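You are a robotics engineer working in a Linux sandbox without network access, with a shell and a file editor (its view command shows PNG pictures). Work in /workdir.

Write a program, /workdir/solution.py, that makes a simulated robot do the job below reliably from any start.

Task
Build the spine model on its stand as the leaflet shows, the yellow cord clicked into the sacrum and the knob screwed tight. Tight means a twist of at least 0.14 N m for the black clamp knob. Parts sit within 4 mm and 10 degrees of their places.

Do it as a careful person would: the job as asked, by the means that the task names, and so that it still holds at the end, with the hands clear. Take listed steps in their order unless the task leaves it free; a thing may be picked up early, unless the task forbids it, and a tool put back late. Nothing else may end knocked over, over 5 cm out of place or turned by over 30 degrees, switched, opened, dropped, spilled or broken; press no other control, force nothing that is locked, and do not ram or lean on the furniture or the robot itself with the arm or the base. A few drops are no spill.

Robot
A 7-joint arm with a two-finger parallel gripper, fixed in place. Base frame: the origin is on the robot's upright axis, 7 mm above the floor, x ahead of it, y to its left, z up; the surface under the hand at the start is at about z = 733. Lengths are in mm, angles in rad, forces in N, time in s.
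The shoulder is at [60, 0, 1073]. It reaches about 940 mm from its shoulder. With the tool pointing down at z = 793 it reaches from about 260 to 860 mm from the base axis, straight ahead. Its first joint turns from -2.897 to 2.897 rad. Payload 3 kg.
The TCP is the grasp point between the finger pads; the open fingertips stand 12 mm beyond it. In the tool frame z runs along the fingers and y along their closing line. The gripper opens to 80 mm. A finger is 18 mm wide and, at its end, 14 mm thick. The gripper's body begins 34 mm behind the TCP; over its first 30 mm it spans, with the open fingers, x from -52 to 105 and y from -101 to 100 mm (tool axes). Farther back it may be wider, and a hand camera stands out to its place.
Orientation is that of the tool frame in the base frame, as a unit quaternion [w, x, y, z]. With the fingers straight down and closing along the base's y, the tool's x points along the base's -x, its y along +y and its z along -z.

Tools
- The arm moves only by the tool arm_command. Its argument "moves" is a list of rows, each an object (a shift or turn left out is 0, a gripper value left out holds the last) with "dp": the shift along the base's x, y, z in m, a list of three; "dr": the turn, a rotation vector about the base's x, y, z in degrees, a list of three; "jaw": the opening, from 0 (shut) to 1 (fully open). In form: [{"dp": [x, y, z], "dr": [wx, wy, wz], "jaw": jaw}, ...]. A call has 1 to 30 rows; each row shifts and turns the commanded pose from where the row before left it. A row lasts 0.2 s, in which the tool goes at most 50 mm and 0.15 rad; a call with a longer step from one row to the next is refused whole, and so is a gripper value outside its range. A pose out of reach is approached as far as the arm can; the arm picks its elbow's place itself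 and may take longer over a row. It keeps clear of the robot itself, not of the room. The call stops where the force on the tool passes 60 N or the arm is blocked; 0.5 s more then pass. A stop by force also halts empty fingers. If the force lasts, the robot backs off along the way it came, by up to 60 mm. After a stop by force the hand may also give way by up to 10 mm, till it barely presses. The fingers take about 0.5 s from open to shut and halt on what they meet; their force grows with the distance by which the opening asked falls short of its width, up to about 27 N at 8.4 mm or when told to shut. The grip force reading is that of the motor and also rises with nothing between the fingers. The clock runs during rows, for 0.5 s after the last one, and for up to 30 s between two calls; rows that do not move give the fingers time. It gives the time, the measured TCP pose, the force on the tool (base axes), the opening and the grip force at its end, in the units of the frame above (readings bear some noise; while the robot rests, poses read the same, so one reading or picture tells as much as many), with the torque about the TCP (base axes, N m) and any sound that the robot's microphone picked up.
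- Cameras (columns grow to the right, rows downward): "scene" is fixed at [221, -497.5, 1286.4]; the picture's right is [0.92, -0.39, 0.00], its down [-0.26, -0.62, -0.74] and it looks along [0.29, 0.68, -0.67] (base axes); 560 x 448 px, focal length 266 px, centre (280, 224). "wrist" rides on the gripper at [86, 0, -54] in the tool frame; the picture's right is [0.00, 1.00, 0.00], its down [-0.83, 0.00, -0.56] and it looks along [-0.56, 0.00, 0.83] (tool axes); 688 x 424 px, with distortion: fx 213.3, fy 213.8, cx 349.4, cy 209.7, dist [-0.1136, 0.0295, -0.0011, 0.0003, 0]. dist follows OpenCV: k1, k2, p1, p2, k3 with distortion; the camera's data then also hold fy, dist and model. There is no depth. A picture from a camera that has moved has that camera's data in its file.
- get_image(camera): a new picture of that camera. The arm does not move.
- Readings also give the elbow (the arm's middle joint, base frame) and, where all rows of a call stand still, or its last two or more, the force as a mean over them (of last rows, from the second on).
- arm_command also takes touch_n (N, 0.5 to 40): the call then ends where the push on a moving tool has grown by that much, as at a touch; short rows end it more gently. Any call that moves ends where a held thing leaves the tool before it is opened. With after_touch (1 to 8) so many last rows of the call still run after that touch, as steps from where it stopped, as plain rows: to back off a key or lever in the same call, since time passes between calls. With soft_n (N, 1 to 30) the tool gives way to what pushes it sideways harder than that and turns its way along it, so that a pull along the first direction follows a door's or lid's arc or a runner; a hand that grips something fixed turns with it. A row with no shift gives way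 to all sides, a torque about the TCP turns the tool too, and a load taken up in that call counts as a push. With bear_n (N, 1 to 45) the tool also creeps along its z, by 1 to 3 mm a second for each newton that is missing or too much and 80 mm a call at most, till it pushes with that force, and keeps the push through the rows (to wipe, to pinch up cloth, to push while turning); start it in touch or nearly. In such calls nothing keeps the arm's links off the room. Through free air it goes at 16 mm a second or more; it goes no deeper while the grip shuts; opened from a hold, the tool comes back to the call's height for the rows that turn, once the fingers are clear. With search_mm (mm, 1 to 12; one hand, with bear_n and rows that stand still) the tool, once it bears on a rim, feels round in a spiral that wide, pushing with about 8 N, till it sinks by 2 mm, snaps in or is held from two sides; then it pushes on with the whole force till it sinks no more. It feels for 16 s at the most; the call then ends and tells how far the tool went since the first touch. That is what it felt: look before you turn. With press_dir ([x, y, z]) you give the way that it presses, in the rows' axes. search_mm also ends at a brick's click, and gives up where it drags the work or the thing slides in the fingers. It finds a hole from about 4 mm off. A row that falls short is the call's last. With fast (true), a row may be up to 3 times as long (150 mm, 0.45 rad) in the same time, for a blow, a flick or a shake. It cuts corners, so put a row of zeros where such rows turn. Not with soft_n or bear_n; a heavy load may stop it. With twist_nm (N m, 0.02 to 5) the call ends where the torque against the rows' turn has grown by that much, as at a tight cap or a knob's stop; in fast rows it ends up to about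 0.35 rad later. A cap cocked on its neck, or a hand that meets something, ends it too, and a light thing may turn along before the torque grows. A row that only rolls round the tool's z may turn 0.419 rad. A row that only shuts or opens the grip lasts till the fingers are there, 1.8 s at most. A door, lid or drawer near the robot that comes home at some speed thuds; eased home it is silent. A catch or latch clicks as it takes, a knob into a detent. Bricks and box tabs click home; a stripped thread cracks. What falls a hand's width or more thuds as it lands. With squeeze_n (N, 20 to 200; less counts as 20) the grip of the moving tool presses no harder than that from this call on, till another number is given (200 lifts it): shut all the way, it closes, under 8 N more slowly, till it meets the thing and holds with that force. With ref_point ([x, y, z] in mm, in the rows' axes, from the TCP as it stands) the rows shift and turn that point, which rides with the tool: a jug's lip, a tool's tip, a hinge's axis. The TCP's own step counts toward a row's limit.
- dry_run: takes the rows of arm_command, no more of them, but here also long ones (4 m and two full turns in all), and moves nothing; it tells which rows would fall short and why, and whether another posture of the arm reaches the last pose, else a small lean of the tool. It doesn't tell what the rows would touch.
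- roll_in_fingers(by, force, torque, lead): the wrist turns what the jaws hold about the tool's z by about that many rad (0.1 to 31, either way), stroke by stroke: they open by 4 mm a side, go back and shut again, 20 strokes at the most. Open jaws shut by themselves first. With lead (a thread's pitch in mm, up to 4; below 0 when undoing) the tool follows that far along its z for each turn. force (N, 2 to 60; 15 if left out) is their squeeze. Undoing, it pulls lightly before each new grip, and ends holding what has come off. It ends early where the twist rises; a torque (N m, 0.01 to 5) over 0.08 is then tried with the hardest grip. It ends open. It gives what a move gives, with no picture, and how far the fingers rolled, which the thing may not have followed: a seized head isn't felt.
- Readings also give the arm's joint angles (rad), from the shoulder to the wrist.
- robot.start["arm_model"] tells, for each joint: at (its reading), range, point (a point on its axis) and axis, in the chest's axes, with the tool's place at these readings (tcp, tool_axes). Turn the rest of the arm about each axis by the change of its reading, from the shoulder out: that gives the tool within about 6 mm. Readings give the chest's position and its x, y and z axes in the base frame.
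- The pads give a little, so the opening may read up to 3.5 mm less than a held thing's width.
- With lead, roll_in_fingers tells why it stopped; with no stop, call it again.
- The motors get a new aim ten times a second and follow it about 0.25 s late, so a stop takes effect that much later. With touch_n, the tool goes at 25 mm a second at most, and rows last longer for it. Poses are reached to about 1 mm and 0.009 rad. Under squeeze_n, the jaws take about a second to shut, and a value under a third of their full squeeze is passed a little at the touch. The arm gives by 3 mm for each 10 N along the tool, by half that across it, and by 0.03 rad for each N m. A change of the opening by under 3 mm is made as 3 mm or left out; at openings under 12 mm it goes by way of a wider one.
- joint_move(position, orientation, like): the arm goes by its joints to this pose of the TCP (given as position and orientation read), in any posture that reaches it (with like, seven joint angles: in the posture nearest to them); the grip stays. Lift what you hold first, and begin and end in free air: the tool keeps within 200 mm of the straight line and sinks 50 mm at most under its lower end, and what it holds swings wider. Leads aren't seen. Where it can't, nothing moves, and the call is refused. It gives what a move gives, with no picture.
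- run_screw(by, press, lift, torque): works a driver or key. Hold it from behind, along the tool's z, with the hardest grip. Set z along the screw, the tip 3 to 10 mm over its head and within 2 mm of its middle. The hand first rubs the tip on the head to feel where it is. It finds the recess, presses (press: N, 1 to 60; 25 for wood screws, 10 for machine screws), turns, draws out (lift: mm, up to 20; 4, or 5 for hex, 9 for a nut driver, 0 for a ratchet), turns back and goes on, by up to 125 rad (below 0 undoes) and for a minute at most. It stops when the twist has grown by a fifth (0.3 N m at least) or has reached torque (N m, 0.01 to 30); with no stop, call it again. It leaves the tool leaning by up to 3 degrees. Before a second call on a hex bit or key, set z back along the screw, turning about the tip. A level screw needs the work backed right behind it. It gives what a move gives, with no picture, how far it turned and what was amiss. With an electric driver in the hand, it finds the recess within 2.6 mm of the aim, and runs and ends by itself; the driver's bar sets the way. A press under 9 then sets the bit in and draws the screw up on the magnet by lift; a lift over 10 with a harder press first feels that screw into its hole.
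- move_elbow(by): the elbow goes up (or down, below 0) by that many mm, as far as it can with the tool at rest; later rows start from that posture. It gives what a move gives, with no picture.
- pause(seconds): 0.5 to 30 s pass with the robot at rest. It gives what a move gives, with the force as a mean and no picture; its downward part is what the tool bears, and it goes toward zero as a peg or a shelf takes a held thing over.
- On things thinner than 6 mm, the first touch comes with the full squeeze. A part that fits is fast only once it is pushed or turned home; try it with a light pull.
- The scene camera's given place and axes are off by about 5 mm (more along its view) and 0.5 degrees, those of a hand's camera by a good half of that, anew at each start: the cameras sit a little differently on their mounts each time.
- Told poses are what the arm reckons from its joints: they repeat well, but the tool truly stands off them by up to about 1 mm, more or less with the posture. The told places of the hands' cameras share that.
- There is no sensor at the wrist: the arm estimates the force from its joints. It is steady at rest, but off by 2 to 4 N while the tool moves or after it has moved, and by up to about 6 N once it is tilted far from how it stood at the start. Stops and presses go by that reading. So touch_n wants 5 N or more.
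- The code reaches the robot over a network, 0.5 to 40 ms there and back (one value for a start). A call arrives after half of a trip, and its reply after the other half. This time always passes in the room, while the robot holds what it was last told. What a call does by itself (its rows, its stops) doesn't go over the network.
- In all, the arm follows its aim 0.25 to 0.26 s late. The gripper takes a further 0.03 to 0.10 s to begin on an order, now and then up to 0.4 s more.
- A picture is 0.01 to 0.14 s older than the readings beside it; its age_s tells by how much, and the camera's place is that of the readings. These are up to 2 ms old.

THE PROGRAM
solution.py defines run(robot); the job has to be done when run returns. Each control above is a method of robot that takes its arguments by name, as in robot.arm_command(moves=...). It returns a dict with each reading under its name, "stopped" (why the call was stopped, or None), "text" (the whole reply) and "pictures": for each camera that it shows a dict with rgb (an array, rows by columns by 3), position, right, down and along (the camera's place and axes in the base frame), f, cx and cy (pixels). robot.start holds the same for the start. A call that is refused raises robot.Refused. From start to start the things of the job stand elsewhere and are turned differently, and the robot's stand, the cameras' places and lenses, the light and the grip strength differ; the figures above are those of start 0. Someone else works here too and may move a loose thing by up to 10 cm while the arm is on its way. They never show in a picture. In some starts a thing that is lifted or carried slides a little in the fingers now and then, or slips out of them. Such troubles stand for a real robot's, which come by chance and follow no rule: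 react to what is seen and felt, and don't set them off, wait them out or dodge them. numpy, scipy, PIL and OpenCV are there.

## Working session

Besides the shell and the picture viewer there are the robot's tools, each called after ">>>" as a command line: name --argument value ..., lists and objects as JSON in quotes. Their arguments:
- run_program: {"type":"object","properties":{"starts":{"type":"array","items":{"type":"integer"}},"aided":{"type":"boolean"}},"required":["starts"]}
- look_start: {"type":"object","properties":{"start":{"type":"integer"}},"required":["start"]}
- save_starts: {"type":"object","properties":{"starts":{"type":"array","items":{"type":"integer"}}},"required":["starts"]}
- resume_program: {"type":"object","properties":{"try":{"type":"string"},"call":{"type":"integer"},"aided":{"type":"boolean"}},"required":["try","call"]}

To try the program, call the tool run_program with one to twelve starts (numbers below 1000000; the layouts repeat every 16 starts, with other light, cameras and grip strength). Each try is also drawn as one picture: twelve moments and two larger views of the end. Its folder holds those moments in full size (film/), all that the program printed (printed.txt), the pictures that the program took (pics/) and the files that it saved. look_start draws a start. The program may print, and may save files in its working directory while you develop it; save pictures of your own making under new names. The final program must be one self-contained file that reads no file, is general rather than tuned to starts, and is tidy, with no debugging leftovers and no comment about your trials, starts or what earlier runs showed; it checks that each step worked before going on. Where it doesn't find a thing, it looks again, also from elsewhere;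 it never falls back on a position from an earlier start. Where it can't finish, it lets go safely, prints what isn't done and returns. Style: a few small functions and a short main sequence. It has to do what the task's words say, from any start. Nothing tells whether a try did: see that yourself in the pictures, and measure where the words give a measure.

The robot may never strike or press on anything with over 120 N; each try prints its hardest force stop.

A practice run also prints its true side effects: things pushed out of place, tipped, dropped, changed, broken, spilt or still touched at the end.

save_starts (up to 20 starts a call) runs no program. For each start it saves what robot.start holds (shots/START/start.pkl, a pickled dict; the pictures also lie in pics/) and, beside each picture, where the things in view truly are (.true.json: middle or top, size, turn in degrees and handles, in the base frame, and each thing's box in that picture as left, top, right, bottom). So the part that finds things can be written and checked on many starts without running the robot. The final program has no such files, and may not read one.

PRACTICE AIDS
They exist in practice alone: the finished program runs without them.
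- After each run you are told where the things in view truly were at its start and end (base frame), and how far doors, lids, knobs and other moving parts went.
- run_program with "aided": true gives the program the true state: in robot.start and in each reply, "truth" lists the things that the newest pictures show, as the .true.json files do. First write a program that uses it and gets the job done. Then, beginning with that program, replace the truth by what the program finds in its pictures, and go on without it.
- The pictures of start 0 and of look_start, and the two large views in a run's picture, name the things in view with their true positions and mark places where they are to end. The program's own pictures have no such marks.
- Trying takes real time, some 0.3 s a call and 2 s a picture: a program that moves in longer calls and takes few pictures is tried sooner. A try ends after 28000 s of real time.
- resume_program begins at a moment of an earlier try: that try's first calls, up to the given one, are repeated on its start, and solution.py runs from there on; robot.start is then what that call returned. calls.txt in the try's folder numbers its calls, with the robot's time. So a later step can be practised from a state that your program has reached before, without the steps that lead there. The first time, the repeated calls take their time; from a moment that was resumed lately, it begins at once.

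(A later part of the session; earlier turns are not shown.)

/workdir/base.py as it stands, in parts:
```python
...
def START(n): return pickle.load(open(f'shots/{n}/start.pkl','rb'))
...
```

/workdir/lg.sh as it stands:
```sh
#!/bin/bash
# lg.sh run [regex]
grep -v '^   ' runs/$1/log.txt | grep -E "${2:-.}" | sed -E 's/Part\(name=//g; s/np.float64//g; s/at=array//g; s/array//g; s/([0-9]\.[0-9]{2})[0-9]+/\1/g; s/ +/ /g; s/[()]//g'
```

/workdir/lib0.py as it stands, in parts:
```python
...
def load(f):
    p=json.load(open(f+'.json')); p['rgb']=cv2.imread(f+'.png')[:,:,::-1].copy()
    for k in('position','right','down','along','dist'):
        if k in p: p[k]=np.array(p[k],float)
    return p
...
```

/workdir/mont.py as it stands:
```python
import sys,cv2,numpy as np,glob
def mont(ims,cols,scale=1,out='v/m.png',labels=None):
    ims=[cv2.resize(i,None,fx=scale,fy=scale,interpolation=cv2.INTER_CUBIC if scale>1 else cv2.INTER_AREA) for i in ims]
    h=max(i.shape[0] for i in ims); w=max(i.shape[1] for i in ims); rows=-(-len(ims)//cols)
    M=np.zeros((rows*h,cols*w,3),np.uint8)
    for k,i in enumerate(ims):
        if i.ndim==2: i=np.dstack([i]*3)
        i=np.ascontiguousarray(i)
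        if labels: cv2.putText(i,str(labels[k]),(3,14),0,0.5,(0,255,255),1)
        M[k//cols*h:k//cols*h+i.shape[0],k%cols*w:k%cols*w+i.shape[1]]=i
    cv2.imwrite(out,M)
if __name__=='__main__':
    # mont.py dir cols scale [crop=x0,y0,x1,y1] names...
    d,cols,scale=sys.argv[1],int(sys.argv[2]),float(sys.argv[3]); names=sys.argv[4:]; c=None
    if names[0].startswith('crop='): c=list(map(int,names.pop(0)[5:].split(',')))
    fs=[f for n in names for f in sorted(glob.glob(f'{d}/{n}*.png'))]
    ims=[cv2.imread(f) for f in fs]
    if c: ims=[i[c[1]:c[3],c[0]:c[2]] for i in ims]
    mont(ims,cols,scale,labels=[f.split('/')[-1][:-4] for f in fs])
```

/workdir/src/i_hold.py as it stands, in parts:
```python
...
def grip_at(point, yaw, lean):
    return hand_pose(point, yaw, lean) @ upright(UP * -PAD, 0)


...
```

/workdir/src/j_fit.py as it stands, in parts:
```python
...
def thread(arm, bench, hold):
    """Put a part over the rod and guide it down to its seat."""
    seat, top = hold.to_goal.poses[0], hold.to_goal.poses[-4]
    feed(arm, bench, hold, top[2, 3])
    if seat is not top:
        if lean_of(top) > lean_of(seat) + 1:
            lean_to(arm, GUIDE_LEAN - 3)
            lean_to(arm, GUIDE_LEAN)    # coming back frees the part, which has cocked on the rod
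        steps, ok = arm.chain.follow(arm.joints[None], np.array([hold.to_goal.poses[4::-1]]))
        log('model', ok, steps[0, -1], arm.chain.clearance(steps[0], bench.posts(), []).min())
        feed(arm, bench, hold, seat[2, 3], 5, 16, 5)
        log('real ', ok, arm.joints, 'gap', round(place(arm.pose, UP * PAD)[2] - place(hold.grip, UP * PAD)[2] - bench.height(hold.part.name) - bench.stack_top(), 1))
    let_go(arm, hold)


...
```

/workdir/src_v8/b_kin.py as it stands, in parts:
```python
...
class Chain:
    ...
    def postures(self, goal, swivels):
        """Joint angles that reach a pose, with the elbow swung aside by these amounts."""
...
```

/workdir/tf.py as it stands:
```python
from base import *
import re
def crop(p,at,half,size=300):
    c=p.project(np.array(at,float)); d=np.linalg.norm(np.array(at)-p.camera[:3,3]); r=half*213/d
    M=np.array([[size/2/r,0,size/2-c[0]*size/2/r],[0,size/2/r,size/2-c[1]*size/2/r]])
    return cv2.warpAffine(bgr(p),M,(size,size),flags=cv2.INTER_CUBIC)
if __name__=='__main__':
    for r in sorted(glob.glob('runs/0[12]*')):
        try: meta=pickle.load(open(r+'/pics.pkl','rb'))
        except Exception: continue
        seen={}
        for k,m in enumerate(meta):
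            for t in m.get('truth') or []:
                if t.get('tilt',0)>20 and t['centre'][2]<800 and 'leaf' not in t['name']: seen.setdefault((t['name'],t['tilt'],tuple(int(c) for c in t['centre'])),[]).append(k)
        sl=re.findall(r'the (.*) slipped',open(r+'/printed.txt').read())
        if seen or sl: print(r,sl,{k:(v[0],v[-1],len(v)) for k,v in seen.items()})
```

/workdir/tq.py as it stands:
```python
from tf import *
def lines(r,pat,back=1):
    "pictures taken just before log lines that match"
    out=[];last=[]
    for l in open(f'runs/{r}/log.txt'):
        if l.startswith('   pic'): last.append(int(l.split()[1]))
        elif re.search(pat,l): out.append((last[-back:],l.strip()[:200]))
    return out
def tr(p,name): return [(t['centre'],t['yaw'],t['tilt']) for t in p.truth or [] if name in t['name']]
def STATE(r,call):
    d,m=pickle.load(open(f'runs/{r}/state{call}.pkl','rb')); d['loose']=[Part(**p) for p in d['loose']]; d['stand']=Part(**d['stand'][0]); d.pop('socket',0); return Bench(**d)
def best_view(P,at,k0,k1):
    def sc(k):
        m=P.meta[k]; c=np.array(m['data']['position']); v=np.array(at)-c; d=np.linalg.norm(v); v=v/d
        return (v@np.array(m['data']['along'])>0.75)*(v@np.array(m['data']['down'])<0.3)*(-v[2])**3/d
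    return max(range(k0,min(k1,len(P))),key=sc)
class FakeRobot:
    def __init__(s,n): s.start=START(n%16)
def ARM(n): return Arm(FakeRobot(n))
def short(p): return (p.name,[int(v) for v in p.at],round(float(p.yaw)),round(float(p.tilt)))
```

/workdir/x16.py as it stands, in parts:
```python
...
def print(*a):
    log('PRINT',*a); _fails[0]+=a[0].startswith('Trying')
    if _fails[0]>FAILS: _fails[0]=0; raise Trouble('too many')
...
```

```bash
cd /workdir && ./lg.sh 048_start4009 . | awk '/STEP 14/{f=1} f' | grep -E "^(stroke|TROUBLE|STEP|shows|inspect|seated|look_at|grip)" | cut -c1-150; echo; ./lg.sh 048_start4009 . | awk '/^stroke 1[0-9]/{f=1} f' | grep -E "^(tighten|stroke|TROUBLE)" | sed -E "s/'model', //; s/'black', //" | awk '{print}' | cut -c1-110 | awk 'NR%3==0 || /stroke|TROUBLE/' | head -70
```

```text
STEP 14 call 837
look_at 'knob', [685.27, 457.97, 752.76], yaw=0.0, tilt=0.0 'knob', [687.6 , 457.68, 752.76], yaw=0.0, tilt=0.0
shows knob 13.2
grip knob 27.7 28.55 [ 1.97 -0. -1.45] 22
look_at 'knob', [611.54, 293.51, 752.76], yaw=0.0, tilt=0.0 'knob', [612.57, 294.91, 752.76], yaw=0.0, tilt=0.0
grip knob 27.7 28.55 [ 0.33 0. -1.26] 0
stroke 0 -0.14 -0.3 [-5.5, 0.4, 13.8] ['model', [419, 331, 883], 35, 0, 'black', [425, 323, 1035], -82, 0]
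stroke 1 -0.16 -1.8 [-6.2, -2.1, 12.6] ['model', [419, 331, 883], 35, 0, 'black', [425, 323, 1035], 7, 0]
stroke 2 -0.17 0.3 [-4.3, -2.4, 13.5] ['model', [419, 331, 883], 35, 0, 'black', [425, 323, 1034], 98, 0]
stroke 3 0.0 -1.3 [-5.4, -2.0, 11.4] ['model', [419, 331, 883], 35, 0, 'black', [425, 323, 1033], -172, 0]
stroke 4 -0.16 0.6 [-6.4, -0.9, 13.5] ['model', [419, 332, 883], 35, 0, 'black', [425, 323, 1032], -82, 0]
stroke 5 -0.01 0.2 [-2.3, -1.6, 13.9] ['model', [419, 331, 883], 35, 0, 'black', [425, 323, 1032], -82, 0]
stroke 6 -0.05 -0.3 [-2.0, -1.9, 12.6] ['model', [419, 332, 883], 35, 0, 'black', [425, 323, 1032], 138, 0]
stroke 7 0.01 2.9 [-1.8, -4.9, 18.7] ['model', [420, 332, 883], 35, 0, 'black', [425, 323, 1032], -8, 0]
stroke 8 -0.09 2.4 [-0.9, -3.7, 17.8] ['model', [420, 332, 883], 35, 0, 'black', [425, 324, 1031], -152, 0]
stroke 9 -0.03 1.4 [-3.1, -3.9, 16.7] ['model', [420, 332, 883], 35, 0, 'black', [425, 324, 1031], 14, 0]
stroke 10 -0.02 1.4 [-1.7, -2.7, 15.7] ['model', [420, 332, 883], 35, 0, 'black', [425, 324, 1030], -91, 0]
stroke 11 -0.16 0.2 [-2.6, -2.2, 15.2] ['model', [420, 332, 883], 35, 0, 'black', [425, 324, 1030], -91, 0]
stroke 12 0.0 0.1 [-1.7, -2.4, 15.1] ['model', [420, 332, 883], 35, 0, 'black', [425, 324, 1030], -91, 0]
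stroke 13 -0.13 1.4 [-3.5, -3.9, 16.1] ['model', [420, 332, 883], 35, 0, 'black', [425, 324, 1030], -91, 0]
stroke 14 0.01 1.2 [-3.1, -1.7, 16.0] ['model', [420, 332, 883], 35, 0, 'black', [425, 324, 1030], -91, 0]
stroke 15 -0.09 0.6 [-2.9, -0.6, 15.4] ['model', [420, 332, 883], 35, 0, 'black', [425, 324, 1030], -91, 0]
stroke 16 0.03 1.3 [-3.4, -3.7, 15.9] ['model', [420, 332, 883], 35, 0, 'black', [425, 324, 1030], -91, 0]
stroke 17 -0.12 1.4 [-2.6, 0.6, 16.0] ['model', [420, 332, 883], 35, 0, 'black', [425, 324, 1030], -91, 0]
TROUBLE the knob did not come tight
STEP 14 call 1283
inspect knob
shows knob 52.8
stroke 0 -0.11 -6.9 [3.3, 2.4, 0.2] ['model', [432, 327, 884], 15, 0, 'black', [435, 317, 1030], -110, 0]
TROUBLE the knob is not on the rod
STEP 14 call 1323
inspect knob
shows knob 52.8
stroke 0 0.01 -2.0 [-4.4, 2.4, -0.1] ['model', [445, 324, 888], 3, 4, 'black', [449, 304, 1034], -123, 4]
stroke 1 -0.09 -2.1 [-3.3, 0.8, -1.5] ['model', [454, 336, 888], -24, 4, 'black', [460, 322, 1034], -150, 4]
stroke 2 0.1 -1.8 [-3.3, 4.9, 5.2] ['model', [455, 334, 888], -23, 5, 'black', [462, 319, 1035], -147, 5]
stroke 3 -0.1 -2.4 [-5.6, -1.8, 1.0] ['model', [454, 335, 888], -22, 4, 'black', [459, 324, 1034], -147, 4]
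stroke 4 0.01 -3.4 [-3.4, 2.0, -0.5] ['model', [453, 334, 887], -22, 4, 'black', [458, 321, 1034], -147, 4]
stroke 5 0.02 1.2 [-9.7, -4.3, 14.1] ['model', [446, 337, 884], -21, 1, 'black', [444, 327, 1031], -147, 1]
stroke 6 -0.15 2.1 [-6.2, -0.4, 17.5] ['model', [446, 335, 883], -20, 0, 'black', [442, 326, 1030], -145, 0]

stroke 10 -0.02 1.4 [-1.7, -2.7, 15.7] [[420, 332, 883], 35, 0, [425, 324, 1030], -91, 0]
tighten 0 0.08 35.0 -0.5 [0.8, -2.8, 9.0] [[420, 332, 883], 35, 0, [425, 324, 1030], -91, 0]
stroke 11 -0.16 0.2 [-2.6, -2.2, 15.2] [[420, 332, 883], 35, 0, [425, 324, 1030], -91, 0]
tighten 0 0.15 34.9 -1.2 [-1.3, -1.0, 7.2] [[420, 332, 883], 35, 0, [425, 324, 1030], -91, 0]
stroke 12 0.0 0.1 [-1.7, -2.4, 15.1] [[420, 332, 883], 35, 0, [425, 324, 1030], -91, 0]
tighten 0 0.0 35.0 -1.2 [-2.0, 0.0, 6.1] [[420, 332, 883], 35, 0, [425, 324, 1030], -91, 0]
stroke 13 -0.13 1.4 [-3.5, -3.9, 16.1] [[420, 332, 883], 35, 0, [425, 324, 1030], -91, 0]
tighten 0 0.04 34.8 -0.7 [-2.1, 1.5, 6.5] [[420, 332, 883], 35, 0, [425, 324, 1030], -91, 0]
stroke 14 0.01 1.2 [-3.1, -1.7, 16.0] [[420, 332, 883], 35, 0, [425, 324, 1030], -91, 0]
tighten 0 0.2 34.7 -0.7 [-1.5, 0.5, 7.8] [[420, 332, 883], 35, 0, [425, 324, 1030], -91, 0]
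stroke 15 -0.09 0.6 [-2.9, -0.6, 15.4] [[420, 332, 883], 35, 0, [425, 324, 1030], -91, 0]
tighten 0 0.05 35.2 -0.8 [-0.4, 1.3, 6.5] [[420, 332, 883], 35, 0, [425, 324, 1030], -91, 0]
stroke 16 0.03 1.3 [-3.4, -3.7, 15.9] [[420, 332, 883], 35, 0, [425, 324, 1030], -91, 0]
tighten 0 0.14 34.6 -0.7 [1.3, -2.3, 7.3] [[420, 332, 883], 35, 0, [425, 324, 1030], -91, 0]
stroke 17 -0.12 1.4 [-2.6, 0.6, 16.0] [[420, 332, 883], 35, 0, [425, 324, 1030], -91, 0]
tighten 0 -0.14 34.8 -0.1 [-2.4, 2.2, 7.0] [[420, 332, 883], 35, 0, [425, 324, 1030], -91, 0]
TROUBLE the knob did not come tight
stroke 0 -0.11 -6.9 [3.3, 2.4, 0.2] [[432, 327, 884], 15, 0, [435, 317, 1030], -110, 0]
TROUBLE the knob is not on the rod
stroke 0 0.01 -2.0 [-4.4, 2.4, -0.1] [[445, 324, 888], 3, 4, [449, 304, 1034], -123, 4]
stroke 1 -0.09 -2.1 [-3.3, 0.8, -1.5] [[454, 336, 888], -24, 4, [460, 322, 1034], -150, 4]
stroke 2 0.1 -1.8 [-3.3, 4.9, 5.2] [[455, 334, 888], -23, 5, [462, 319, 1035], -147, 5]
stroke 3 -0.1 -2.4 [-5.6, -1.8, 1.0] [[454, 335, 888], -22, 4, [459, 324, 1034], -147, 4]
stroke 4 0.01 -3.4 [-3.4, 2.0, -0.5] [[453, 334, 887], -22, 4, [458, 321, 1034], -147, 4]
stroke 5 0.02 1.2 [-9.7, -4.3, 14.1] [[446, 337, 884], -21, 1, [444, 327, 1031], -147, 1]
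stroke 6 -0.15 2.1 [-6.2, -0.4, 17.5] [[446, 335, 883], -20, 0, [442, 326, 1030], -145, 0]
tighten 0 0.78 -0.9 2.0 [-5.2, 2.5, 11.1] [[448, 334, 885], -20, 1, [447, 324, 1031], -145, 1]
```

```bash
cd /workdir && for s in 0 2 4 5 6 7 8 9 10 11; do d=048_start$((4000+s)); echo $d $(./lg.sh $d '^stroke' | awk '{print $4"/"$7}' | tr -d '],' | head -12 | tr '\n' ' '); ./lg.sh $d '^tighten' | tail -4 | sed -E "s/'model', //; s/'black', //" | cut -c1-110; done
```

```text
048_start4000 2.1/21.2 1.2/20.2 1.4/20.8 1.3/20.4 1.6/21.0 2.8/23.8 3.0/22.6 2.5/21.3
tighten 0 0.08 111.6 3.6 [3.5, -1.1, 17.2] [[476, -76, 881], 112, 0, [485, -72, 1027], 68, 0]
tighten 0 0.11 111.4 3.1 [3.3, -2.0, 16.2] [[476, -76, 881], 112, 0, [485, -72, 1027], 62, 0]
tighten 0 0.43 111.6 2.5 [4.9, -1.8, 15.4] [[476, -76, 881], 112, 0, [485, -72, 1027], 56, 0]
tighten 0 0.46 111.6 1.2 [2.6, -3.7, 12.6] [[476, -76, 881], 112, 0, [485, -72, 1027], 56, 0]
048_start4002 2.1/17.2 1.7/16.5 1.8/15.8 2.0/17.4 2.8/16.1 2.8/16.5 3.6/16.7 3.1/15.7
tighten 0 0.02 209.6 4.3 [-5.9, -3.1, 17.7] [[622, 286, 894], -150, 0, [617, 295, 1041], 53, 0]
tighten 0 0.22 209.5 4.2 [-1.9, -4.2, 16.1] [[622, 286, 894], -150, 0, [617, 295, 1041], 43, 0]
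tighten 0 0.26 209.4 4.2 [-2.5, -3.1, 15.9] [[622, 286, 894], -150, 0, [617, 295, 1041], 33, 0]
tighten 1 0.4 209.7 4.2 [0.3, -2.5, 0.8] [[622, 286, 894], -150, 0, [617, 295, 1041], 29, 0]
048_start4004 1.3/14.6 1.3/16.2 2.3/14.3 1.8/15.8 1.3/12.3 2.7/17.7 2.8/18.1 3.4/17.2
tighten 0 0.03 266.8 1.7 [-0.8, -2.7, 9.5] [[682, 159, 892], -93, 0, [672, 159, 1040], 104, 0]
tighten 1 0.4 267.4 1.0 [0.6, -0.3, -0.7] [[682, 159, 892], -93, 0, [672, 159, 1040], 105, 0]
tighten 1 0.4 266.7 0.9 [0.9, 0.3, -0.7] [[682, 159, 892], -93, 0, [672, 159, 1040], 106, 0]
tighten 1 0.4 267.1 0.7 [0.9, 1.2, -1.4] [[682, 159, 892], -93, 0, [672, 159, 1040], 106, 0]
048_start4005 2.1/14.0 2.3/16.6 1.5/14.6 3.0/15.4 2.1/16.2 2.5/18.6 3.2/17.7 2.5/17.5 2.7/17.8
tighten 1 0.4 291.3 3.6 [0.6, 2.9, 1.5] [[710, -41, 896], -69, 0, [700, -45, 1047], -162, 0]
tighten 1 0.4 291.4 5.2 [2.3, 2.6, 2.0] [[710, -41, 896], -69, 0, [700, -45, 1047], -164, 0]
tighten 1 0.4 291.5 5.1 [2.6, 2.3, 1.6] [[710, -41, 896], -69, 0, [700, -45, 1047], -163, 0]
tighten 1 0.4 291.4 5.1 [3.2, 0.5, 1.8] [[710, -41, 896], -69, 0, [700, -45, 1047], -163, 0]
048_start4006 2.0/16.1 2.0/17.4 2.2/16.0 2.3/17.1 1.9/19.1 3.0/18.1 3.0/17.5 3.2/18.2
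tighten 0 -0.06 170.9 5.7 [-6.2, -0.3, 18.1] [[646, 176, 889], 171, 0, [647, 186, 1035], 106, 0]
tighten 0 0.15 170.6 5.6 [-0.5, 0.3, 15.9] [[646, 176, 889], 171, 0, [647, 186, 1035], 96, 0]
tighten 0 0.48 170.8 5.5 [-4.2, -0.9, 17.6] [[646, 176, 889], 171, 0, [647, 186, 1035], 90, 0]
tighten 0 0.46 171.0 4.4 [-0.5, -0.3, 14.9] [[646, 176, 889], 171, 0, [647, 186, 1035], 89, 0]
048_start4007 2.4/18.1 2.8/17.6 2.7/18.1 1.8/17.4 1.5/16.5 2.7/19.0 2.7/18.3 2.4/18.1 2.8/19.7
tighten 0 0.11 99.3 4.8 [-3.6, -0.2, 17.6] [[634, -67, 907], 99, 0, [645, -65, 1064], 104, 0]
tighten 0 0.17 98.6 4.7 [-3.3, -0.3, 16.3] [[634, -67, 907], 99, 0, [645, -65, 1064], 94, 0]
tighten 1 0.4 98.7 4.7 [0.5, 0.6, 0.3] [[634, -67, 907], 99, 0, [645, -65, 1064], 87, 0]
tighten 1 0.4 98.6 4.6 [0.4, 0.6, 0.0] [[634, -67, 907], 99, 0, [645, -65, 1064], 88, 0]
048_start4008 2.5/16.0 2.4/19.0 2.4/17.4 2.1/16.0 2.2/18.2 3.2/19.0 3.0/17.5 3.1/18.1 3.3/17.6
tighten 0 0.02 82.0 5.4 [-4.5, 1.5, 16.2] [[620, -63, 887], 82, 0, [630, -65, 1028], 65, 0]
tighten 0 0.15 81.7 5.3 [-4.4, 1.6, 15.8] [[620, -63, 887], 82, 0, [630, -65, 1027], 55, 0]
tighten 0 0.47 81.8 5.3 [-6.8, 2.5, 16.7] [[620, -63, 887], 82, 0, [630, -65, 1027], 46, 0]
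tighten 1 0.4 81.5 5.1 [-2.6, 0.0, -0.6] [[621, -63, 887], 82, 0, [630, -65, 1027], 46, 0]
048_start4009 -0.3/13.8 -1.8/12.6 0.3/13.5 -1.3/11.4 0.6/13.5 0.2/13.9 -0.3/12.6 2.9/18.7 2.4/17.8 1.4/16.7 1.4/15.7 0.2/15.2
tighten 1 0.4 14.3 -1.3 [-5.3, -2.5, -0.8] [[451, 337, 886], -21, 2, [452, 329, 1033], -146, 2]
tighten 0 0.16 14.3 1.7 [-5.0, 3.3, 11.0] [[446, 335, 883], -20, 0, [442, 326, 1030], -146, 0]
tighten 0 0.74 6.9 1.4 [-6.1, 1.9, 11.8] [[447, 335, 884], -20, 0, [444, 325, 1031], -146, 0]
tighten 0 0.78 -0.9 2.0 [-5.2, 2.5, 11.1] [[448, 334, 885], -20, 1, [447, 324, 1031], -145, 1]
048_start4010 1.7/18.9 1.4/16.8 1.9/17.8 3.4/17.9 3.0/20.2 2.5/21.5 3.4/22.7 3.5/20.9 3.3/22.5
tighten 0 0.02 111.4 5.9 [2.3, 8.4, 20.0] [[477, 112, 880], 111, 1, [485, 115, 1015], -123, 1]
tighten 0 0.1 111.1 5.7 [2.8, 5.5, 19.8] [[477, 112, 880], 111, 1, [485, 115, 1015], -133, 1]
tighten 1 0.61 105.0 4.8 [-1.4, 1.9, 0.1] [[473, 110, 880], 105, 0, [482, 112, 1015], -140, 0]
tighten 1 0.45 100.5 4.9 [-1.4, 0.8, 0.3] [[474, 112, 880], 101, 0, [483, 113, 1015], -145, 0]
048_start4011 3.0/15.2 2.3/16.9 1.7/16.7 2.6/19.1 1.9/15.8 3.0/17.8 2.9/16.3 2.9/17.1
tighten 0 0.23 171.3 4.8 [-0.8, -3.1, 17.7] [[637, 114, 871], 171, 0, [639, 123, 1005], -108, 0]
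tighten 0 0.13 171.3 4.7 [-1.6, -3.9, 17.2] [[637, 114, 871], 171, 0, [639, 123, 1005], -118, 0]
tighten 1 0.4 171.2 4.6 [1.4, -1.0, -0.4] [[637, 114, 871], 171, 0, [639, 123, 1005], -119, 0]
tighten 1 0.4 169.7 4.6 [0.4, -1.2, -0.8] [[637, 115, 871], 170, 0, [639, 124, 1005], -120, 0]
```

```bash
cd /workdir && awk '/did not come tight/{f=1} f' runs/048_start4009/log.txt | head -75 | sed -E 's/ q \[.*\]//; s/ +/ /g' | cut -c1-140 | grep -v "pic "
```

```text
TROUBLE the knob did not come tight
STEP 14 call 1283
inspect knob
 > 1284 1659.7 (5140) [395.0, 296.9, 1055.1] F [-1.3, 0.0, -0.4] Mz -0.04 w 39.8 
 > 1286 1662.7 (5142) [399.0, 354.4, 1055.0] F [0.7, -1.3, -0.4] Mz -0.09 w 39.8 
 > 1288 1665.7 (5145) [456.2, 350.5, 1055.0] F [-1.2, -1.2, -0.4] Mz -0.17 w 39.8 
 > 1290 1668.7 (5147) [452.8, 292.9, 1055.3] F [-1.0, -0.8, -0.6] Mz -0.01 w 39.8 
stand [0.46 0.61] -0.0 0.6
shows knob 52.8
 > 1292 1670.2 (5148) [452.6, 293.0, 1055.3] F [-1.1, -0.9, -0.5] Mz 0.0 w 42.8 
 > 1293 1673.1 (5150) [426.6, 324.0, 1113.1] F [-0.8, 0.2, -1.4] Mz -0.09 w 42.8 
 > 1294 1673.8 (5151) [425.5, 325.1, 1112.1] F [0.6, 0.1, -1.1] Mz -0.13 w 42.8 
 > 1295 1676.8 (5153) [425.9, 325.3, 1052.1] F [-0.4, 0.6, -0.9] Mz -0.11 w 42.8 
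 > 1296 1677.5 (5153) [425.5, 324.1, 1052.5] F [-0.8, 0.4, 0.0] Mz -0.11 w 42.8 
 > 1297 1678.2 (5154) [426.1, 325.1, 1052.3] F [-0.3, -0.4, -0.2] Mz -0.15 w 42.8 
 > 1298 1679.0 (5154) [426.0, 325.1, 1052.4] F [-0.4, -0.3, -0.1] Mz -0.16 w 42.8 
 > 1299 1679.7 (5154) [424.7, 324.1, 1052.5] F [0.0, 0.7, 0.7] Mz -0.15 w 42.8 
 > 1300 1680.4 (5155) [426.0, 325.1, 1052.3] F [-0.3, 1.1, -0.3] Mz -0.12 w 42.8 
 > 1301 1681.2 (5155) [426.0, 325.1, 1052.3] F [-0.4, 1.1, -0.3] Mz -0.13 w 42.8 
 > 1302 1681.9 (5156) [425.9, 324.0, 1052.4] F [-0.2, 1.0, -0.7] Mz -0.15 w 42.8 
 > 1303 1682.6 (5156) [425.8, 324.1, 1052.4] F [-0.2, 0.9, -0.6] Mz -0.14 w 42.8 
 > 1304 1685.0 (5158) [425.9, 324.5, 1051.8] F [-0.5, 0.4, 0.0] Mz -0.04 w 42.8 
 > 1305 1685.7 (5158) [425.9, 324.5, 1043.2] F [-0.1, 0.6, -0.8] Mz -0.08 w 42.8 
 > 1306 1686.6 (5166) [425.9, 324.5, 1043.3] F [-0.1, 0.6, -0.7] Mz -0.1 w 27.5 
 > 1307 1688.0 (5190) [426.2, 324.6, 1041.5] F [-3.4, -2.7, 15.0] Mz -0.06 w 27.5 
 > 1308 1690.9 (5246) [426.7, 325.2, 1033.4] F [3.3, 2.4, 0.2] Mz -0.11 w 27.2 
stroke 0 -0.11 -6.9 [3.3, 2.4, 0.2] [('model', [432, 327, 884], 15, 0), ('black', [435, 317, 1030], -110, 0)]
 > 1310 1691.7 (5257) [426.6, 325.2, 1033.5] F [2.6, 3.4, -0.1] Mz -0.08 w 27.2 
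 > 1311 1693.0 (5274) [426.3, 323.9, 1033.1] F [-0.5, -4.4, -0.4] Mz -0.26 w 39.2 
 > 1312 1693.8 (5281) [425.5, 324.3, 1052.7] F [-0.6, -0.6, -1.3] Mz -0.22 w 40.1 
 > 1313 1696.7 (5286) [425.5, 324.1, 1053.3] F [-0.5, -0.5, -0.2] Mz -0.09 w 40.1 
 > 1314 1697.5 (5291) [425.9, 324.5, 1052.0] F [-4.8, -4.7, 16.8] Mz -0.2 w 40.0 
 > 1315 1698.2 (5304) [426.3, 324.4, 1051.9] F [-7.4, -8.4, 34.5] Mz -0.35 w 40.0 
 > 1316 1698.9 (5315) [426.2, 324.4, 1051.7] F [-10.2, -11.1, 50.7] Mz -0.43 w 40.1 
 > 1317 1699.8 (5328) [427.8, 325.5, 1051.9] F [1.3, -0.4, 2.5] Mz -0.17 w 40.1 {'stops so far': '1, the hardest at 72 N', 'stopped in row 1
 > 1318 1700.5 (5339) [427.8, 325.3, 1051.9] F [1.0, -1.1, 19.0] Mz -0.25 w 40.5 {'stops so far': '1, the hardest at 72 N'}
 > 1319 1701.2 (5354) [427.6, 325.5, 1051.6] F [2.1, -1.9, 36.5] Mz -0.25 w 40.9 {'stops so far': '1, the hardest at 72 N'}
 > 1320 1702.2 (5369) [431.6, 322.3, 1054.8] F [14.5, -9.1, 41.7] Mz -0.2 w 12.6 {'stops so far': '1, the hardest at 72 N'}
 > 1321 1703.8 (5378) [431.8, 323.4, 1053.9] F [0.0, -0.9, -0.3] Mz -0.2 w 42.1 {'stops so far': '1, the hardest at 72 N'}
 > 1322 1704.5 (5386) [426.9, 323.4, 1035.3] F [4.9, -4.2, 7.9] Mz -0.18 w 43.9 {'stops so far': '1, the hardest at 72 N'}
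 > 1323 1705.6 (5400) [424.1, 324.1, 1091.8] F [0.0, -0.2, -0.9] Mz -0.07 w 42.1 {'stops so far': '1, the hardest at 72 N'}
TROUBLE the knob is not on the rod
STEP 14 call 1323
inspect knob
 > 1324 1706.6 (5401) [394.9, 297.4, 1055.8] F [-1.6, 0.1, -0.1] Mz -0.17 w 42.1 {'stops so far': '1, the hardest at 72 N'}
 > 1326 1709.6 (5403) [399.6, 355.0, 1055.4] F [-0.2, -0.7, -0.4] Mz -0.1 w 42.1 {'stops so far': '1, the hardest at 72 N'}
 > 1328 1712.6 (5405) [455.9, 351.4, 1055.3] F [-0.2, 0.3, -1.2] Mz -0.02 w 42.1 {'stops so far': '1, the hardest at 72 N'}
 > 1330 1715.6 (5408) [453.4, 294.0, 1055.1] F [-0.6, -0.3, -0.4] Mz 0.0 w 42.1 {'stops so far': '1, the hardest at 72 N'}
stand [ 2.61 -1.06] -10.1 0.35
 > 1332 1716.6 (5409) [461.4, 286.8, 1055.5] F [-0.9, -0.2, -0.5] Mz -0.12 w 42.1 {'stops so far': '1, the hardest at 72 N'}
 > 1334 1719.7 (5411) [466.5, 345.1, 1055.2] F [-0.1, -0.8, -1.1] Mz -0.09 w 42.1 {'stops so far': '1, the hardest at 72 N'}
 > 1336 1722.7 (5414) [408.6, 348.9, 1055.6] F [-0.4, -0.7, -1.8] Mz -0.05 w 42.1 {'stops so far': '1, the hardest at 72 N'}
 > 1338 1725.7 (5416) [404.0, 292.0, 1055.3] F [-1.3, -0.1, -0.8] Mz -0.02 w 42.1 {'stops so far': '1, the hardest at 72 N'}
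stand [ 0.37 -0.7 ] -0.3 0.58
shows knob 52.8
 > 1340 1726.6 (5417) [404.1, 292.1, 1055.3] F [-1.3, -0.1, -0.8] Mz 0.0 w 42.1 {'stops so far': '1, the hardest at 72 N'}
 > 1341 1727.4 (5418) [403.9, 291.8, 1091.3] F [-0.1, -0.5, -1.3] Mz -0.07 w 42.1 {'stops so far': '1, the hardest at 72 N'}
 > 1342 1732.3 (5421) [435.8, 318.3, 1112.4] F [-0.9, -0.6, -0.4] Mz -0.02 w 42.1 {'stops so far': '1, the hardest at 72 N'}
 > 1343 1733.0 (5422) [435.6, 317.2, 1112.4] F [-0.7, -0.8, -0.3] Mz -0.02 w 42.1 {'stops so far': '1, the hardest at 72 N'}
 > 1344 1733.8 (5422) [436.0, 318.2, 1112.5] F [-0.9, -0.7, -0.4] Mz 0.01 w 42.1 {'stops so far': '1, the hardest at 72 N'}
 > 1345 1736.9 (5424) [435.8, 318.3, 1052.3] F [-0.5, -0.2, 0.2] Mz -0.17 w 42.1 {'stops so far': '1, the hardest at 72 N'}
 > 1346 1737.6 (5425) [435.5, 317.2, 1052.2] F [-0.5, -0.9, -0.4] Mz -0.19 w 42.1 {'stops so far': '1, the hardest at 72 N'}
```

```bash
cd /workdir && ./lg.sh 048_start4009 '^(tighten|stroke)' | sed -E "s/'model', //; s/'black', //" | cut -c1-110 | awk '/^stroke 9/{f=1} /^stroke 11/{f=0} f'; echo; ./lg.sh 048_start4009 '^(tighten|stroke)' | tail -9 | sed -E "s/'model', //; s/'black', //" | cut -c1-110; echo; ./lg.sh 048_start4004 '^(tighten|stroke)' | tail -12 | sed -E "s/'model', //; s/'black', //" | cut -c1-110; cat tb5.py; ls x*.py | tr '\n' ' '; grep -l -i "knob" x*.py e*.py | tr '\n' ' '
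```

```text
stroke 9 -0.03 1.4 [-3.1, -3.9, 16.7] [[420, 332, 883], 35, 0, [425, 324, 1031], 14, 0]
tighten 0 0.04 35.6 3.2 [-2.6, -3.5, 14.9] [[420, 332, 883], 35, 0, [425, 324, 1031], 4, 0]
tighten 0 -0.03 34.9 2.6 [-3.3, -3.8, 13.3] [[420, 332, 883], 35, 0, [425, 324, 1031], -6, 0]
tighten 0 -0.09 35.3 2.3 [-0.2, -2.6, 14.1] [[420, 332, 883], 35, 0, [425, 324, 1031], -16, 0]
tighten 0 0.02 35.1 2.1 [0.5, -3.3, 11.9] [[420, 332, 883], 35, 0, [425, 324, 1030], -26, 0]
tighten 0 0.05 35.2 1.9 [-0.4, -2.7, 12.1] [[420, 332, 883], 35, 0, [425, 324, 1030], -36, 0]
tighten 0 0.05 35.0 1.7 [1.1, -3.7, 11.7] [[420, 332, 883], 35, 0, [425, 324, 1030], -46, 0]
tighten 0 -0.11 35.3 1.5 [-0.2, -2.0, 10.4] [[420, 332, 883], 35, 0, [425, 324, 1030], -56, 0]
tighten 0 0.08 35.1 1.4 [-0.7, -5.7, 11.9] [[420, 332, 883], 35, 0, [425, 324, 1030], -66, 0]
tighten 0 0.2 35.0 1.3 [0.5, -6.7, 12.2] [[420, 332, 883], 35, 0, [425, 324, 1030], -76, 0]
tighten 0 0.07 35.2 1.1 [-2.1, -4.2, 11.7] [[420, 332, 883], 35, 0, [425, 324, 1030], -84, 0]
tighten 0 0.25 35.3 0.6 [-3.4, -5.3, 9.7] [[420, 332, 883], 35, 0, [426, 324, 1030], -91, 0]
tighten 0 0.22 35.2 -0.8 [-1.4, -1.6, 7.1] [[420, 332, 883], 35, 0, [425, 324, 1030], -91, 0]
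stroke 10 -0.02 1.4 [-1.7, -2.7, 15.7] [[420, 332, 883], 35, 0, [425, 324, 1030], -91, 0]
tighten 0 0.2 35.0 0.9 [1.5, -1.1, 10.9] [[420, 332, 883], 35, 0, [425, 324, 1030], -91, 0]
tighten 0 0.08 35.0 -0.5 [0.8, -2.8, 9.0] [[420, 332, 883], 35, 0, [425, 324, 1030], -91, 0]

stroke 3 -0.1 -2.4 [-5.6, -1.8, 1.0] [[454, 335, 888], -22, 4, [459, 324, 1034], -147, 4]
stroke 4 0.01 -3.4 [-3.4, 2.0, -0.5] [[453, 334, 887], -22, 4, [458, 321, 1034], -147, 4]
stroke 5 0.02 1.2 [-9.7, -4.3, 14.1] [[446, 337, 884], -21, 1, [444, 327, 1031], -147, 1]
tighten 0 0.04 15.8 1.4 [-8.9, -2.7, 13.2] [[448, 337, 885], -22, 1, [447, 327, 1032], -148, 1]
tighten 1 0.4 14.3 -1.3 [-5.3, -2.5, -0.8] [[451, 337, 886], -21, 2, [452, 329, 1033], -146, 2]
stroke 6 -0.15 2.1 [-6.2, -0.4, 17.5] [[446, 335, 883], -20, 0, [442, 326, 1030], -145, 0]
tighten 0 0.16 14.3 1.7 [-5.0, 3.3, 11.0] [[446, 335, 883], -20, 0, [442, 326, 1030], -146, 0]
tighten 0 0.74 6.9 1.4 [-6.1, 1.9, 11.8] [[447, 335, 884], -20, 0, [444, 325, 1031], -146, 0]
tighten 0 0.78 -0.9 2.0 [-5.2, 2.5, 11.1] [[448, 334, 885], -20, 1, [447, 324, 1031], -145, 1]

tighten 0 -0.12 267.4 4.1 [-3.2, -3.1, 13.5] [[682, 159, 892], -93, 0, [672, 159, 1040], 169, 0]
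tighten 0 -0.02 267.0 4.1 [-3.3, -3.2, 14.3] [[682, 159, 892], -93, 0, [672, 159, 1040], 159, 0]
tighten 0 0.06 267.5 4.0 [-6.6, -4.0, 14.1] [[682, 159, 892], -93, 0, [672, 159, 1040], 149, 0]
tighten 0 0.0 267.2 3.9 [-7.1, -3.9, 13.2] [[682, 159, 892], -93, 0, [672, 159, 1040], 139, 0]
tighten 0 0.05 267.1 3.8 [-6.9, -4.3, 13.2] [[682, 159, 892], -93, 0, [672, 159, 1040], 128, 0]
tighten 0 0.14 267.1 3.6 [-6.9, -3.8, 13.1] [[682, 159, 892], -93, 0, [672, 159, 1040], 119, 0]
tighten 0 0.25 267.1 3.4 [-3.3, -2.6, 13.4] [[682, 159, 892], -93, 0, [672, 159, 1040], 109, 0]
tighten 0 0.23 267.0 2.9 [-2.0, -2.7, 12.1] [[682, 159, 892], -93, 0, [672, 159, 1040], 104, 0]
tighten 0 0.03 266.8 1.7 [-0.8, -2.7, 9.5] [[682, 159, 892], -93, 0, [672, 159, 1040], 104, 0]
tighten 1 0.4 267.4 1.0 [0.6, -0.3, -0.7] [[682, 159, 892], -93, 0, [672, 159, 1040], 105, 0]
tighten 1 0.4 266.7 0.9 [0.9, 0.3, -0.7] [[682, 159, 892], -93, 0, [672, 159, 1040], 106, 0]
tighten 1 0.4 267.1 0.7 [0.9, 1.2, -1.4] [[682, 159, 892], -93, 0, [672, 159, 1040], 106, 0]
from tq import *
def show(r,every=False):
    P=RUN(r); prev=None; print('==',r,round(BENCH(r).scale,3))
    for ks,l in lines(r,'^(stroke|tighten)'):
        T={t['name'][:7]:t for t in P.meta[ks[0]]['truth']}; row=[int(T[k]['yaw']) if k in T else None for k in ('black t',)]
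        st=[t for t in P.meta[ks[0]]['truth'] if 'stand' in t['name']]; row+=[int(st[0]['yaw'])] if st else []
        if l.startswith('stroke') or row!=prev or every: print(re.sub(r"\[\('.*",'',l),'T12,stand',row,'knob',int(T['black c']['yaw']),'tips over T12',round(P.meta[ks[0]]['tool'][2,3]-12-T['black t']['centre'][2]-11*BENCH(r).scale,1))
        prev=row
for r in sys.argv[1:]: show(r)
x1.py x10.py x11.py x12.py x13.py x14.py x15.py x16.py x2.py x3.py x4.py x5.py x6.py x7.py x8.py x9.py x11.py x13.py x14.py x16.py x4.py x6.py x8.py e1.py e7.py ed1.py ed2.py ed3.py 
```

```bash
cd /workdir && cat base.py tq.py rep.py | head -90; ./lg.sh 048_start4001 'look_at|TROUBLE' | tail -8 | cut -c1-200; ./lg.sh 048_start4003 'look_at|TROUBLE' | tail -3 | cut -c1-200; ls runs/048_start4001 | head -30 | tr '\n' ' '
```

```text
import glob,sys,time,pickle,json
exec(''.join(open(f).read() for f in sorted(glob.glob('src/*.py'))))
from mont import mont
np.set_printoptions(precision=2,suppress=True,linewidth=220)
def START(n): return pickle.load(open(f'shots/{n}/start.pkl','rb'))
def RUN(r):
    d=f'runs/{r}'; meta=pickle.load(open(d+'/pics.pkl','rb')); fs=sorted(glob.glob(d+'/pics/*wrist.png'),key=lambda f:int(f.split('/')[-1].split('_')[0]))[-len(meta):]
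    mount=meta[-1]['mount'].copy(); pics=[]
    for k,(m,f) in enumerate(zip(meta,fs)):
        data=dict(m['data']); data['rgb']=cv2.imread(f)[:,:,::-1]
        p=Picture(data,m['tool'],m['opening'],mount); p.n=k; p.truth=m['truth']; p.file=f; pics.append(p)
    return pics
def BENCH(r):
    d=pickle.load(open(f'runs/{r}/bench.pkl','rb')); d['loose']=[Part(**p) for p in d['loose']]; d['stand']=Part(**d['stand'][0]); d['loose']=[p for p in d['loose'] if p.name!='holder']; d.pop('socket',0); d['socket_offset']=np.array([0,28,50])*d['scale']; return Bench(**d)
def bgr(p): return np.ascontiguousarray(np.asarray(p.data['rgb'])[:,:,::-1])
def log(*a): print(*a)
class Lazy:
    "pictures of a run, loaded when asked for"
    def __init__(s,r):
        d=f'runs/{r}'; s.meta=pickle.load(open(d+'/pics.pkl','rb')); s.fs=sorted(glob.glob(d+'/pics/*wrist.png'),key=lambda f:int(f.split('/')[-1].split('_')[0]))[-len(s.meta):]; s.mount=s.meta[-2]['mount'].copy()
    def __len__(s): return len(s.meta)
    def __getitem__(s,k):
        if isinstance(k,slice): return [s[i] for i in range(len(s))[k]]
        m=s.meta[k]; data=dict(m['data']); data['rgb']=cv2.imread(s.fs[k])[:,:,::-1]
        p=Picture(data,m['tool'],m['opening'],s.mount); p.n=k; p.truth=m['truth']; p.file=s.fs[k]; return p
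RUN=Lazy
from tf import *
def lines(r,pat,back=1):
    "pictures taken just before log lines that match"
    out=[];last=[]
    for l in open(f'runs/{r}/log.txt'):
        if l.startswith('   pic'): last.append(int(l.split()[1]))
        elif re.search(pat,l): out.append((last[-back:],l.strip()[:200]))
    return out
def tr(p,name): return [(t['centre'],t['yaw'],t['tilt']) for t in p.truth or [] if name in t['name']]
def STATE(r,call):
    d,m=pickle.load(open(f'runs/{r}/state{call}.pkl','rb')); d['loose']=[Part(**p) for p in d['loose']]; d['stand']=Part(**d['stand'][0]); d.pop('socket',0); return Bench(**d)
def best_view(P,at,k0,k1):
    def sc(k):
        m=P.meta[k]; c=np.array(m['data']['position']); v=np.array(at)-c; d=np.linalg.norm(v); v=v/d
        return (v@np.array(m['data']['along'])>0.75)*(v@np.array(m['data']['down'])<0.3)*(-v[2])**3/d
    return max(range(k0,min(k1,len(P))),key=sc)
class FakeRobot:
    def __init__(s,n): s.start=START(n%16)
def ARM(n): return Arm(FakeRobot(n))
def short(p): return (p.name,[int(v) for v in p.at],round(float(p.yaw)),round(float(p.tilt)))
def rep(f,*pairs):
    f='src/'+f+'.py'; s=open(f).read()
    for a,b in zip(pairs[::2],pairs[1::2]):
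        assert s.count(a)==1,(f,s.count(a),a[:60]); s=s.replace(a,b)
    open(f,'w').write(s)
def fn(f,name,text):
    "replace a top-level def/class"
    import re
    f='src/'+f+'.py'; s=open(f).read()
    m=re.search(r'^(def|class) '+name+r'\b.*?(?=^\S|\Z)',s,re.S|re.M); assert m,name
    s=s[:m.start()]+(text.strip('\n')+'\n\n\n' if text.strip() else '')+s[m.end():]; open(f,'w').write(s)
look_at 'red disc', [ 789.09, -528.34, 753.6 ], yaw=50.75, tilt=0.0 'red disc', [ 790.33, -528.21, 753.6 ], yaw=51.53, tilt=0.0
TROUBLE the red disc is out of reach
look_at 'red disc', [ 788.06, -526.97, 753.6 ], yaw=48.59, tilt=0.0 'red disc', [ 789.77, -528.24, 753.6 ], yaw=50.90, tilt=0.0
TROUBLE the red disc is out of reach
look_at 'red disc', [ 787.85, -526.17, 753.6 ], yaw=43.30, tilt=0.0 'red disc', [ 790.18, -529.04, 753.6 ], yaw=52.90, tilt=0.0
TROUBLE the red disc is out of reach
look_at 'red disc', [ 788.16, -527.22, 753.6 ], yaw=43.59, tilt=0.0 'red disc', [ 790.24, -528.27, 753.6 ], yaw=51.97, tilt=0.0
TROUBLE the red disc is out of reach
TROUBLE the L5 is out of reach
look_at 'L5', [729.95, 640.98, 765.77], yaw=147.11, tilt=0.0 'L5', [729.59, 641.4 , 765.77], yaw=147.99, tilt=0.0
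TROUBLE the L5 is out of reach
bench.pkl calls.txt film film.png log.txt pics pics.pkl printed.txt solution.py state132.pkl state180.pkl state233.pkl state296.pkl state340.pkl state384.pkl state428.pkl state46.pkl state472.pkl state516.pkl state560.pkl state604.pkl state648.pkl state92.pkl 
```

```bash
cd /workdir && cat > te1.py <<'E'
from tq import *
arm=ARM(1); ch=arm.chain
print(np.array(START(1)['arm_model']['range']), ch.shoulder)
def maxr(z,lean,yaw=0):
    lo,hi=700,1000
    for _ in range(9):
        r=(lo+hi)/2
        g=grip_at(np.array([60+r,0,z]),yaw,lean)
        ok=len(ch.postures(g,(0,0.35,-0.35)))
        lo,hi=(r,hi) if ok else (lo,r)
    return round(lo), ch.postures(grip_at(np.array([60+lo,0,z]),yaw,lean),(0,))[:1]
for low in (0.56,0.47):
  ch.low[3]=low
  for lean in (22,32,40,45,50,58,66,75):
    print(low,lean,*maxr(750,lean))
for lean in (-32,-40,-50,-60,-70): print('rev',lean,*maxr(750,lean,180))
E
python3 te1.py; ./lg.sh 048_start4003 'look_at' | tail -11 | cut -c1-160 | head -3
```

```text
[[-2.86  2.86]
 [-1.73  1.73]
 [-2.86  2.86]
 [ 0.1   3.04]
 [-2.86  2.86]
 [-0.58  3.12]
 [-3.65  2.08]] [  59.9     0.12 1073.1 ]
0.56 22 713 [[-0.    1.37  0.    0.59 -0.    1.56 -0.  ]]
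0.56 32 700 []
0.56 40 700 []
0.56 45 700 []
0.56 50 700 []
0.56 58 700 []
0.56 66 700 []
0.56 75 700 []
0.47 22 715 [[-0.    1.4   0.    0.54 -0.    1.58 -0.  ]]
0.47 32 700 []
0.47 40 700 []
0.47 45 700 []
0.47 50 700 []
0.47 58 700 []
0.47 66 700 []
0.47 75 700 []
rev -32 700 []
rev -40 700 []
rev -50 700 []
rev -60 700 []
rev -70 700 []
look_at 'L4', [490.2 , 249.1 , 765.77], yaw=19.63, tilt=0.0 'L4', [489.75, 248.76, 765.77], yaw=19.51, tilt=0.0
look_at 'L5', [730.36, 641.7 , 765.77], yaw=148.61, tilt=0.0 'L5', [730.91, 642.59, 765.77], yaw=147.99, tilt=0.0
look_at 'L5', [729.58, 648.64, 765.77], yaw=147.14, tilt=0.0 'L5', [729.28, 641.31, 765.77], yaw=148.00, tilt=0.0
```

```bash
cd /workdir && sed -i 's/print(low,lean,\*maxr(750,lean))/print(low,lean,*maxr(750,lean,180))/; s/maxr(750,lean,180))$/maxr(750,lean,180 if lean>0 else 0))/' te1.py && python3 te1.py
```

```text
[[-2.86  2.86]
 [-1.73  1.73]
 [-2.86  2.86]
 [ 0.1   3.04]
 [-2.86  2.86]
 [-0.58  3.12]
 [-3.65  2.08]] [  59.9     0.12 1073.1 ]
0.56 22 863 [[-0.    1.47  0.    0.59  0.    0.7  -3.14]]
0.56 32 882 [[-0.    1.52  0.    0.57  0.    0.49 -3.14]]
0.56 40 890 [[-0.    1.55  0.    0.59  0.    0.3  -3.14]]
0.56 45 893 [[-0.    1.57  0.    0.6   0.    0.18 -3.14]]
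0.56 50 893 [[ 0.    1.62  0.    0.57  0.    0.08 -3.14]]
0.56 58 888 [[-0.    1.65  0.    0.6  -0.   -0.12 -3.14]]
0.56 66 874 [[-0.    1.67  0.    0.66 -0.   -0.34 -3.14]]
0.56 75 700 []
0.47 22 863 [[-0.    1.48  0.    0.56  0.    0.71 -3.14]]
0.47 32 882 [[-0.    1.54  0.    0.54  0.    0.5  -3.14]]
0.47 40 891 [[-0.    1.57  0.    0.57  0.    0.31 -3.14]]
0.47 45 895 [[-0.    1.64  0.    0.48  0.    0.24 -3.14]]
0.47 50 894 [[ 0.    1.63  0.    0.55  0.    0.09 -3.14]]
0.47 58 888 [[-0.    1.65  0.    0.6  -0.   -0.12 -3.14]]
0.47 66 874 [[-0.    1.67  0.    0.66 -0.   -0.34 -3.14]]
0.47 75 700 []
rev -32 882 [[-0.    1.54  0.    0.54  0.    0.5  -0.  ]]
rev -40 891 [[-0.    1.57  0.    0.57  0.    0.31 -0.  ]]
rev -50 894 [[ 0.    1.63  0.    0.55  0.    0.09 -0.  ]]
rev -60 885 [[-0.    1.65  0.    0.62 -0.   -0.18  0.  ]]
rev -70 700 []
```

```bash
cd /workdir && cat > te2.py <<'E'
import json,glob,numpy as np,pickle
rng=np.random.default_rng(0); R=[]
for n in range(16):
    seen={}
    for f in glob.glob(f'shots/{n}/**/*.true.json',recursive=True):
        d=json.load(open(f)); d=d if isinstance(d,list) else d.get('things',d)
        for t in d: seen[(t['name'],round(t['centre'][0]))]=t['centre']
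    for (nm,_),c in seen.items():
        if 'stand' in nm or 'cord' in nm: continue
        a=rng.uniform(0,6.28,200); L=rng.uniform(50,100,200)
        R.append(np.hypot(c[0]-60+L*np.cos(a),c[1]+L*np.sin(a)))
R=np.concatenate(R); print(len(R)/200,[(r,round((R>r).mean()*100,1)) for r in (880,890,900,910,920,930,940)])
# moved parts seen in earlier aided runs
out=[]
for d in sorted(glob.glob('runs/0[2-4]*_start*')):
    try: M=pickle.load(open(d+'/pics.pkl','rb'))
    except Exception: continue
    far=set()
    for m in M:
        for t in m['truth'] or []:
            c=t['centre']; r=np.hypot(c[0]-60,c[1])
            if r>872 and c[2]>700 and t['tilt']<5: far.add((t['name'][:9],int(r)//2*2))
    if far: out.append((d[5:],sorted(far)[:3]))
print(len(glob.glob('runs/0[2-4]*_start*')),len({d.split('start')[1] for d in glob.glob('runs/0[2-4]*_start*')})); [print(o) for o in out]
E
python3 te2.py
```

```text
222.0 [(880, np.float64(3.2)), (890, np.float64(2.5)), (900, np.float64(1.9)), (910, np.float64(1.4)), (920, np.float64(0.9)), (930, np.float64(0.5)), (940, np.float64(0.3))]
100 68
('020_start5', [('grey spin', 878), ('spine mod', 924)])
('021_start5', [('grey spin', 878), ('spine mod', 924)])
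('022_start5', [('grey spin', 878), ('spine mod', 924)])
('023_start5', [('grey spin', 878), ('spine mod', 924)])
('024_start1', [('blue tipp', 908)])
('024_start15', [('spine mod', 896)])
('026_start10', [('spine mod', 972)])
('026_start5', [('grey spin', 878), ('spine mod', 924)])
('027_start5', [('grey spin', 878), ('spine mod', 924)])
('028_start5', [('grey spin', 878), ('spine mod', 924)])
('031_start94', [('spine mod', 994)])
('032_start5', [('grey spin', 878), ('spine mod', 924)])
('035_start96', [('red tippe', 886), ('red tippe', 930)])
('046_start101', [('grey spin', 876), ('grey spin', 878)])
('046_start107', [('spine mod', 964)])
('047_start117', [('grey spin', 878)])
('047_start122', [('spine mod', 972)])
('048_start4001', [('red spina', 898), ('red spina', 900)])
('048_start4003', [('red tippe', 906)])
('048_start4004', [('spine mod', 1008)])
('048_start4005', [('grey spin', 876), ('grey spin', 878)])
('048_start4009', [('spine mod', 1008)])
('048_start4011', [('spine mod', 964)])
```

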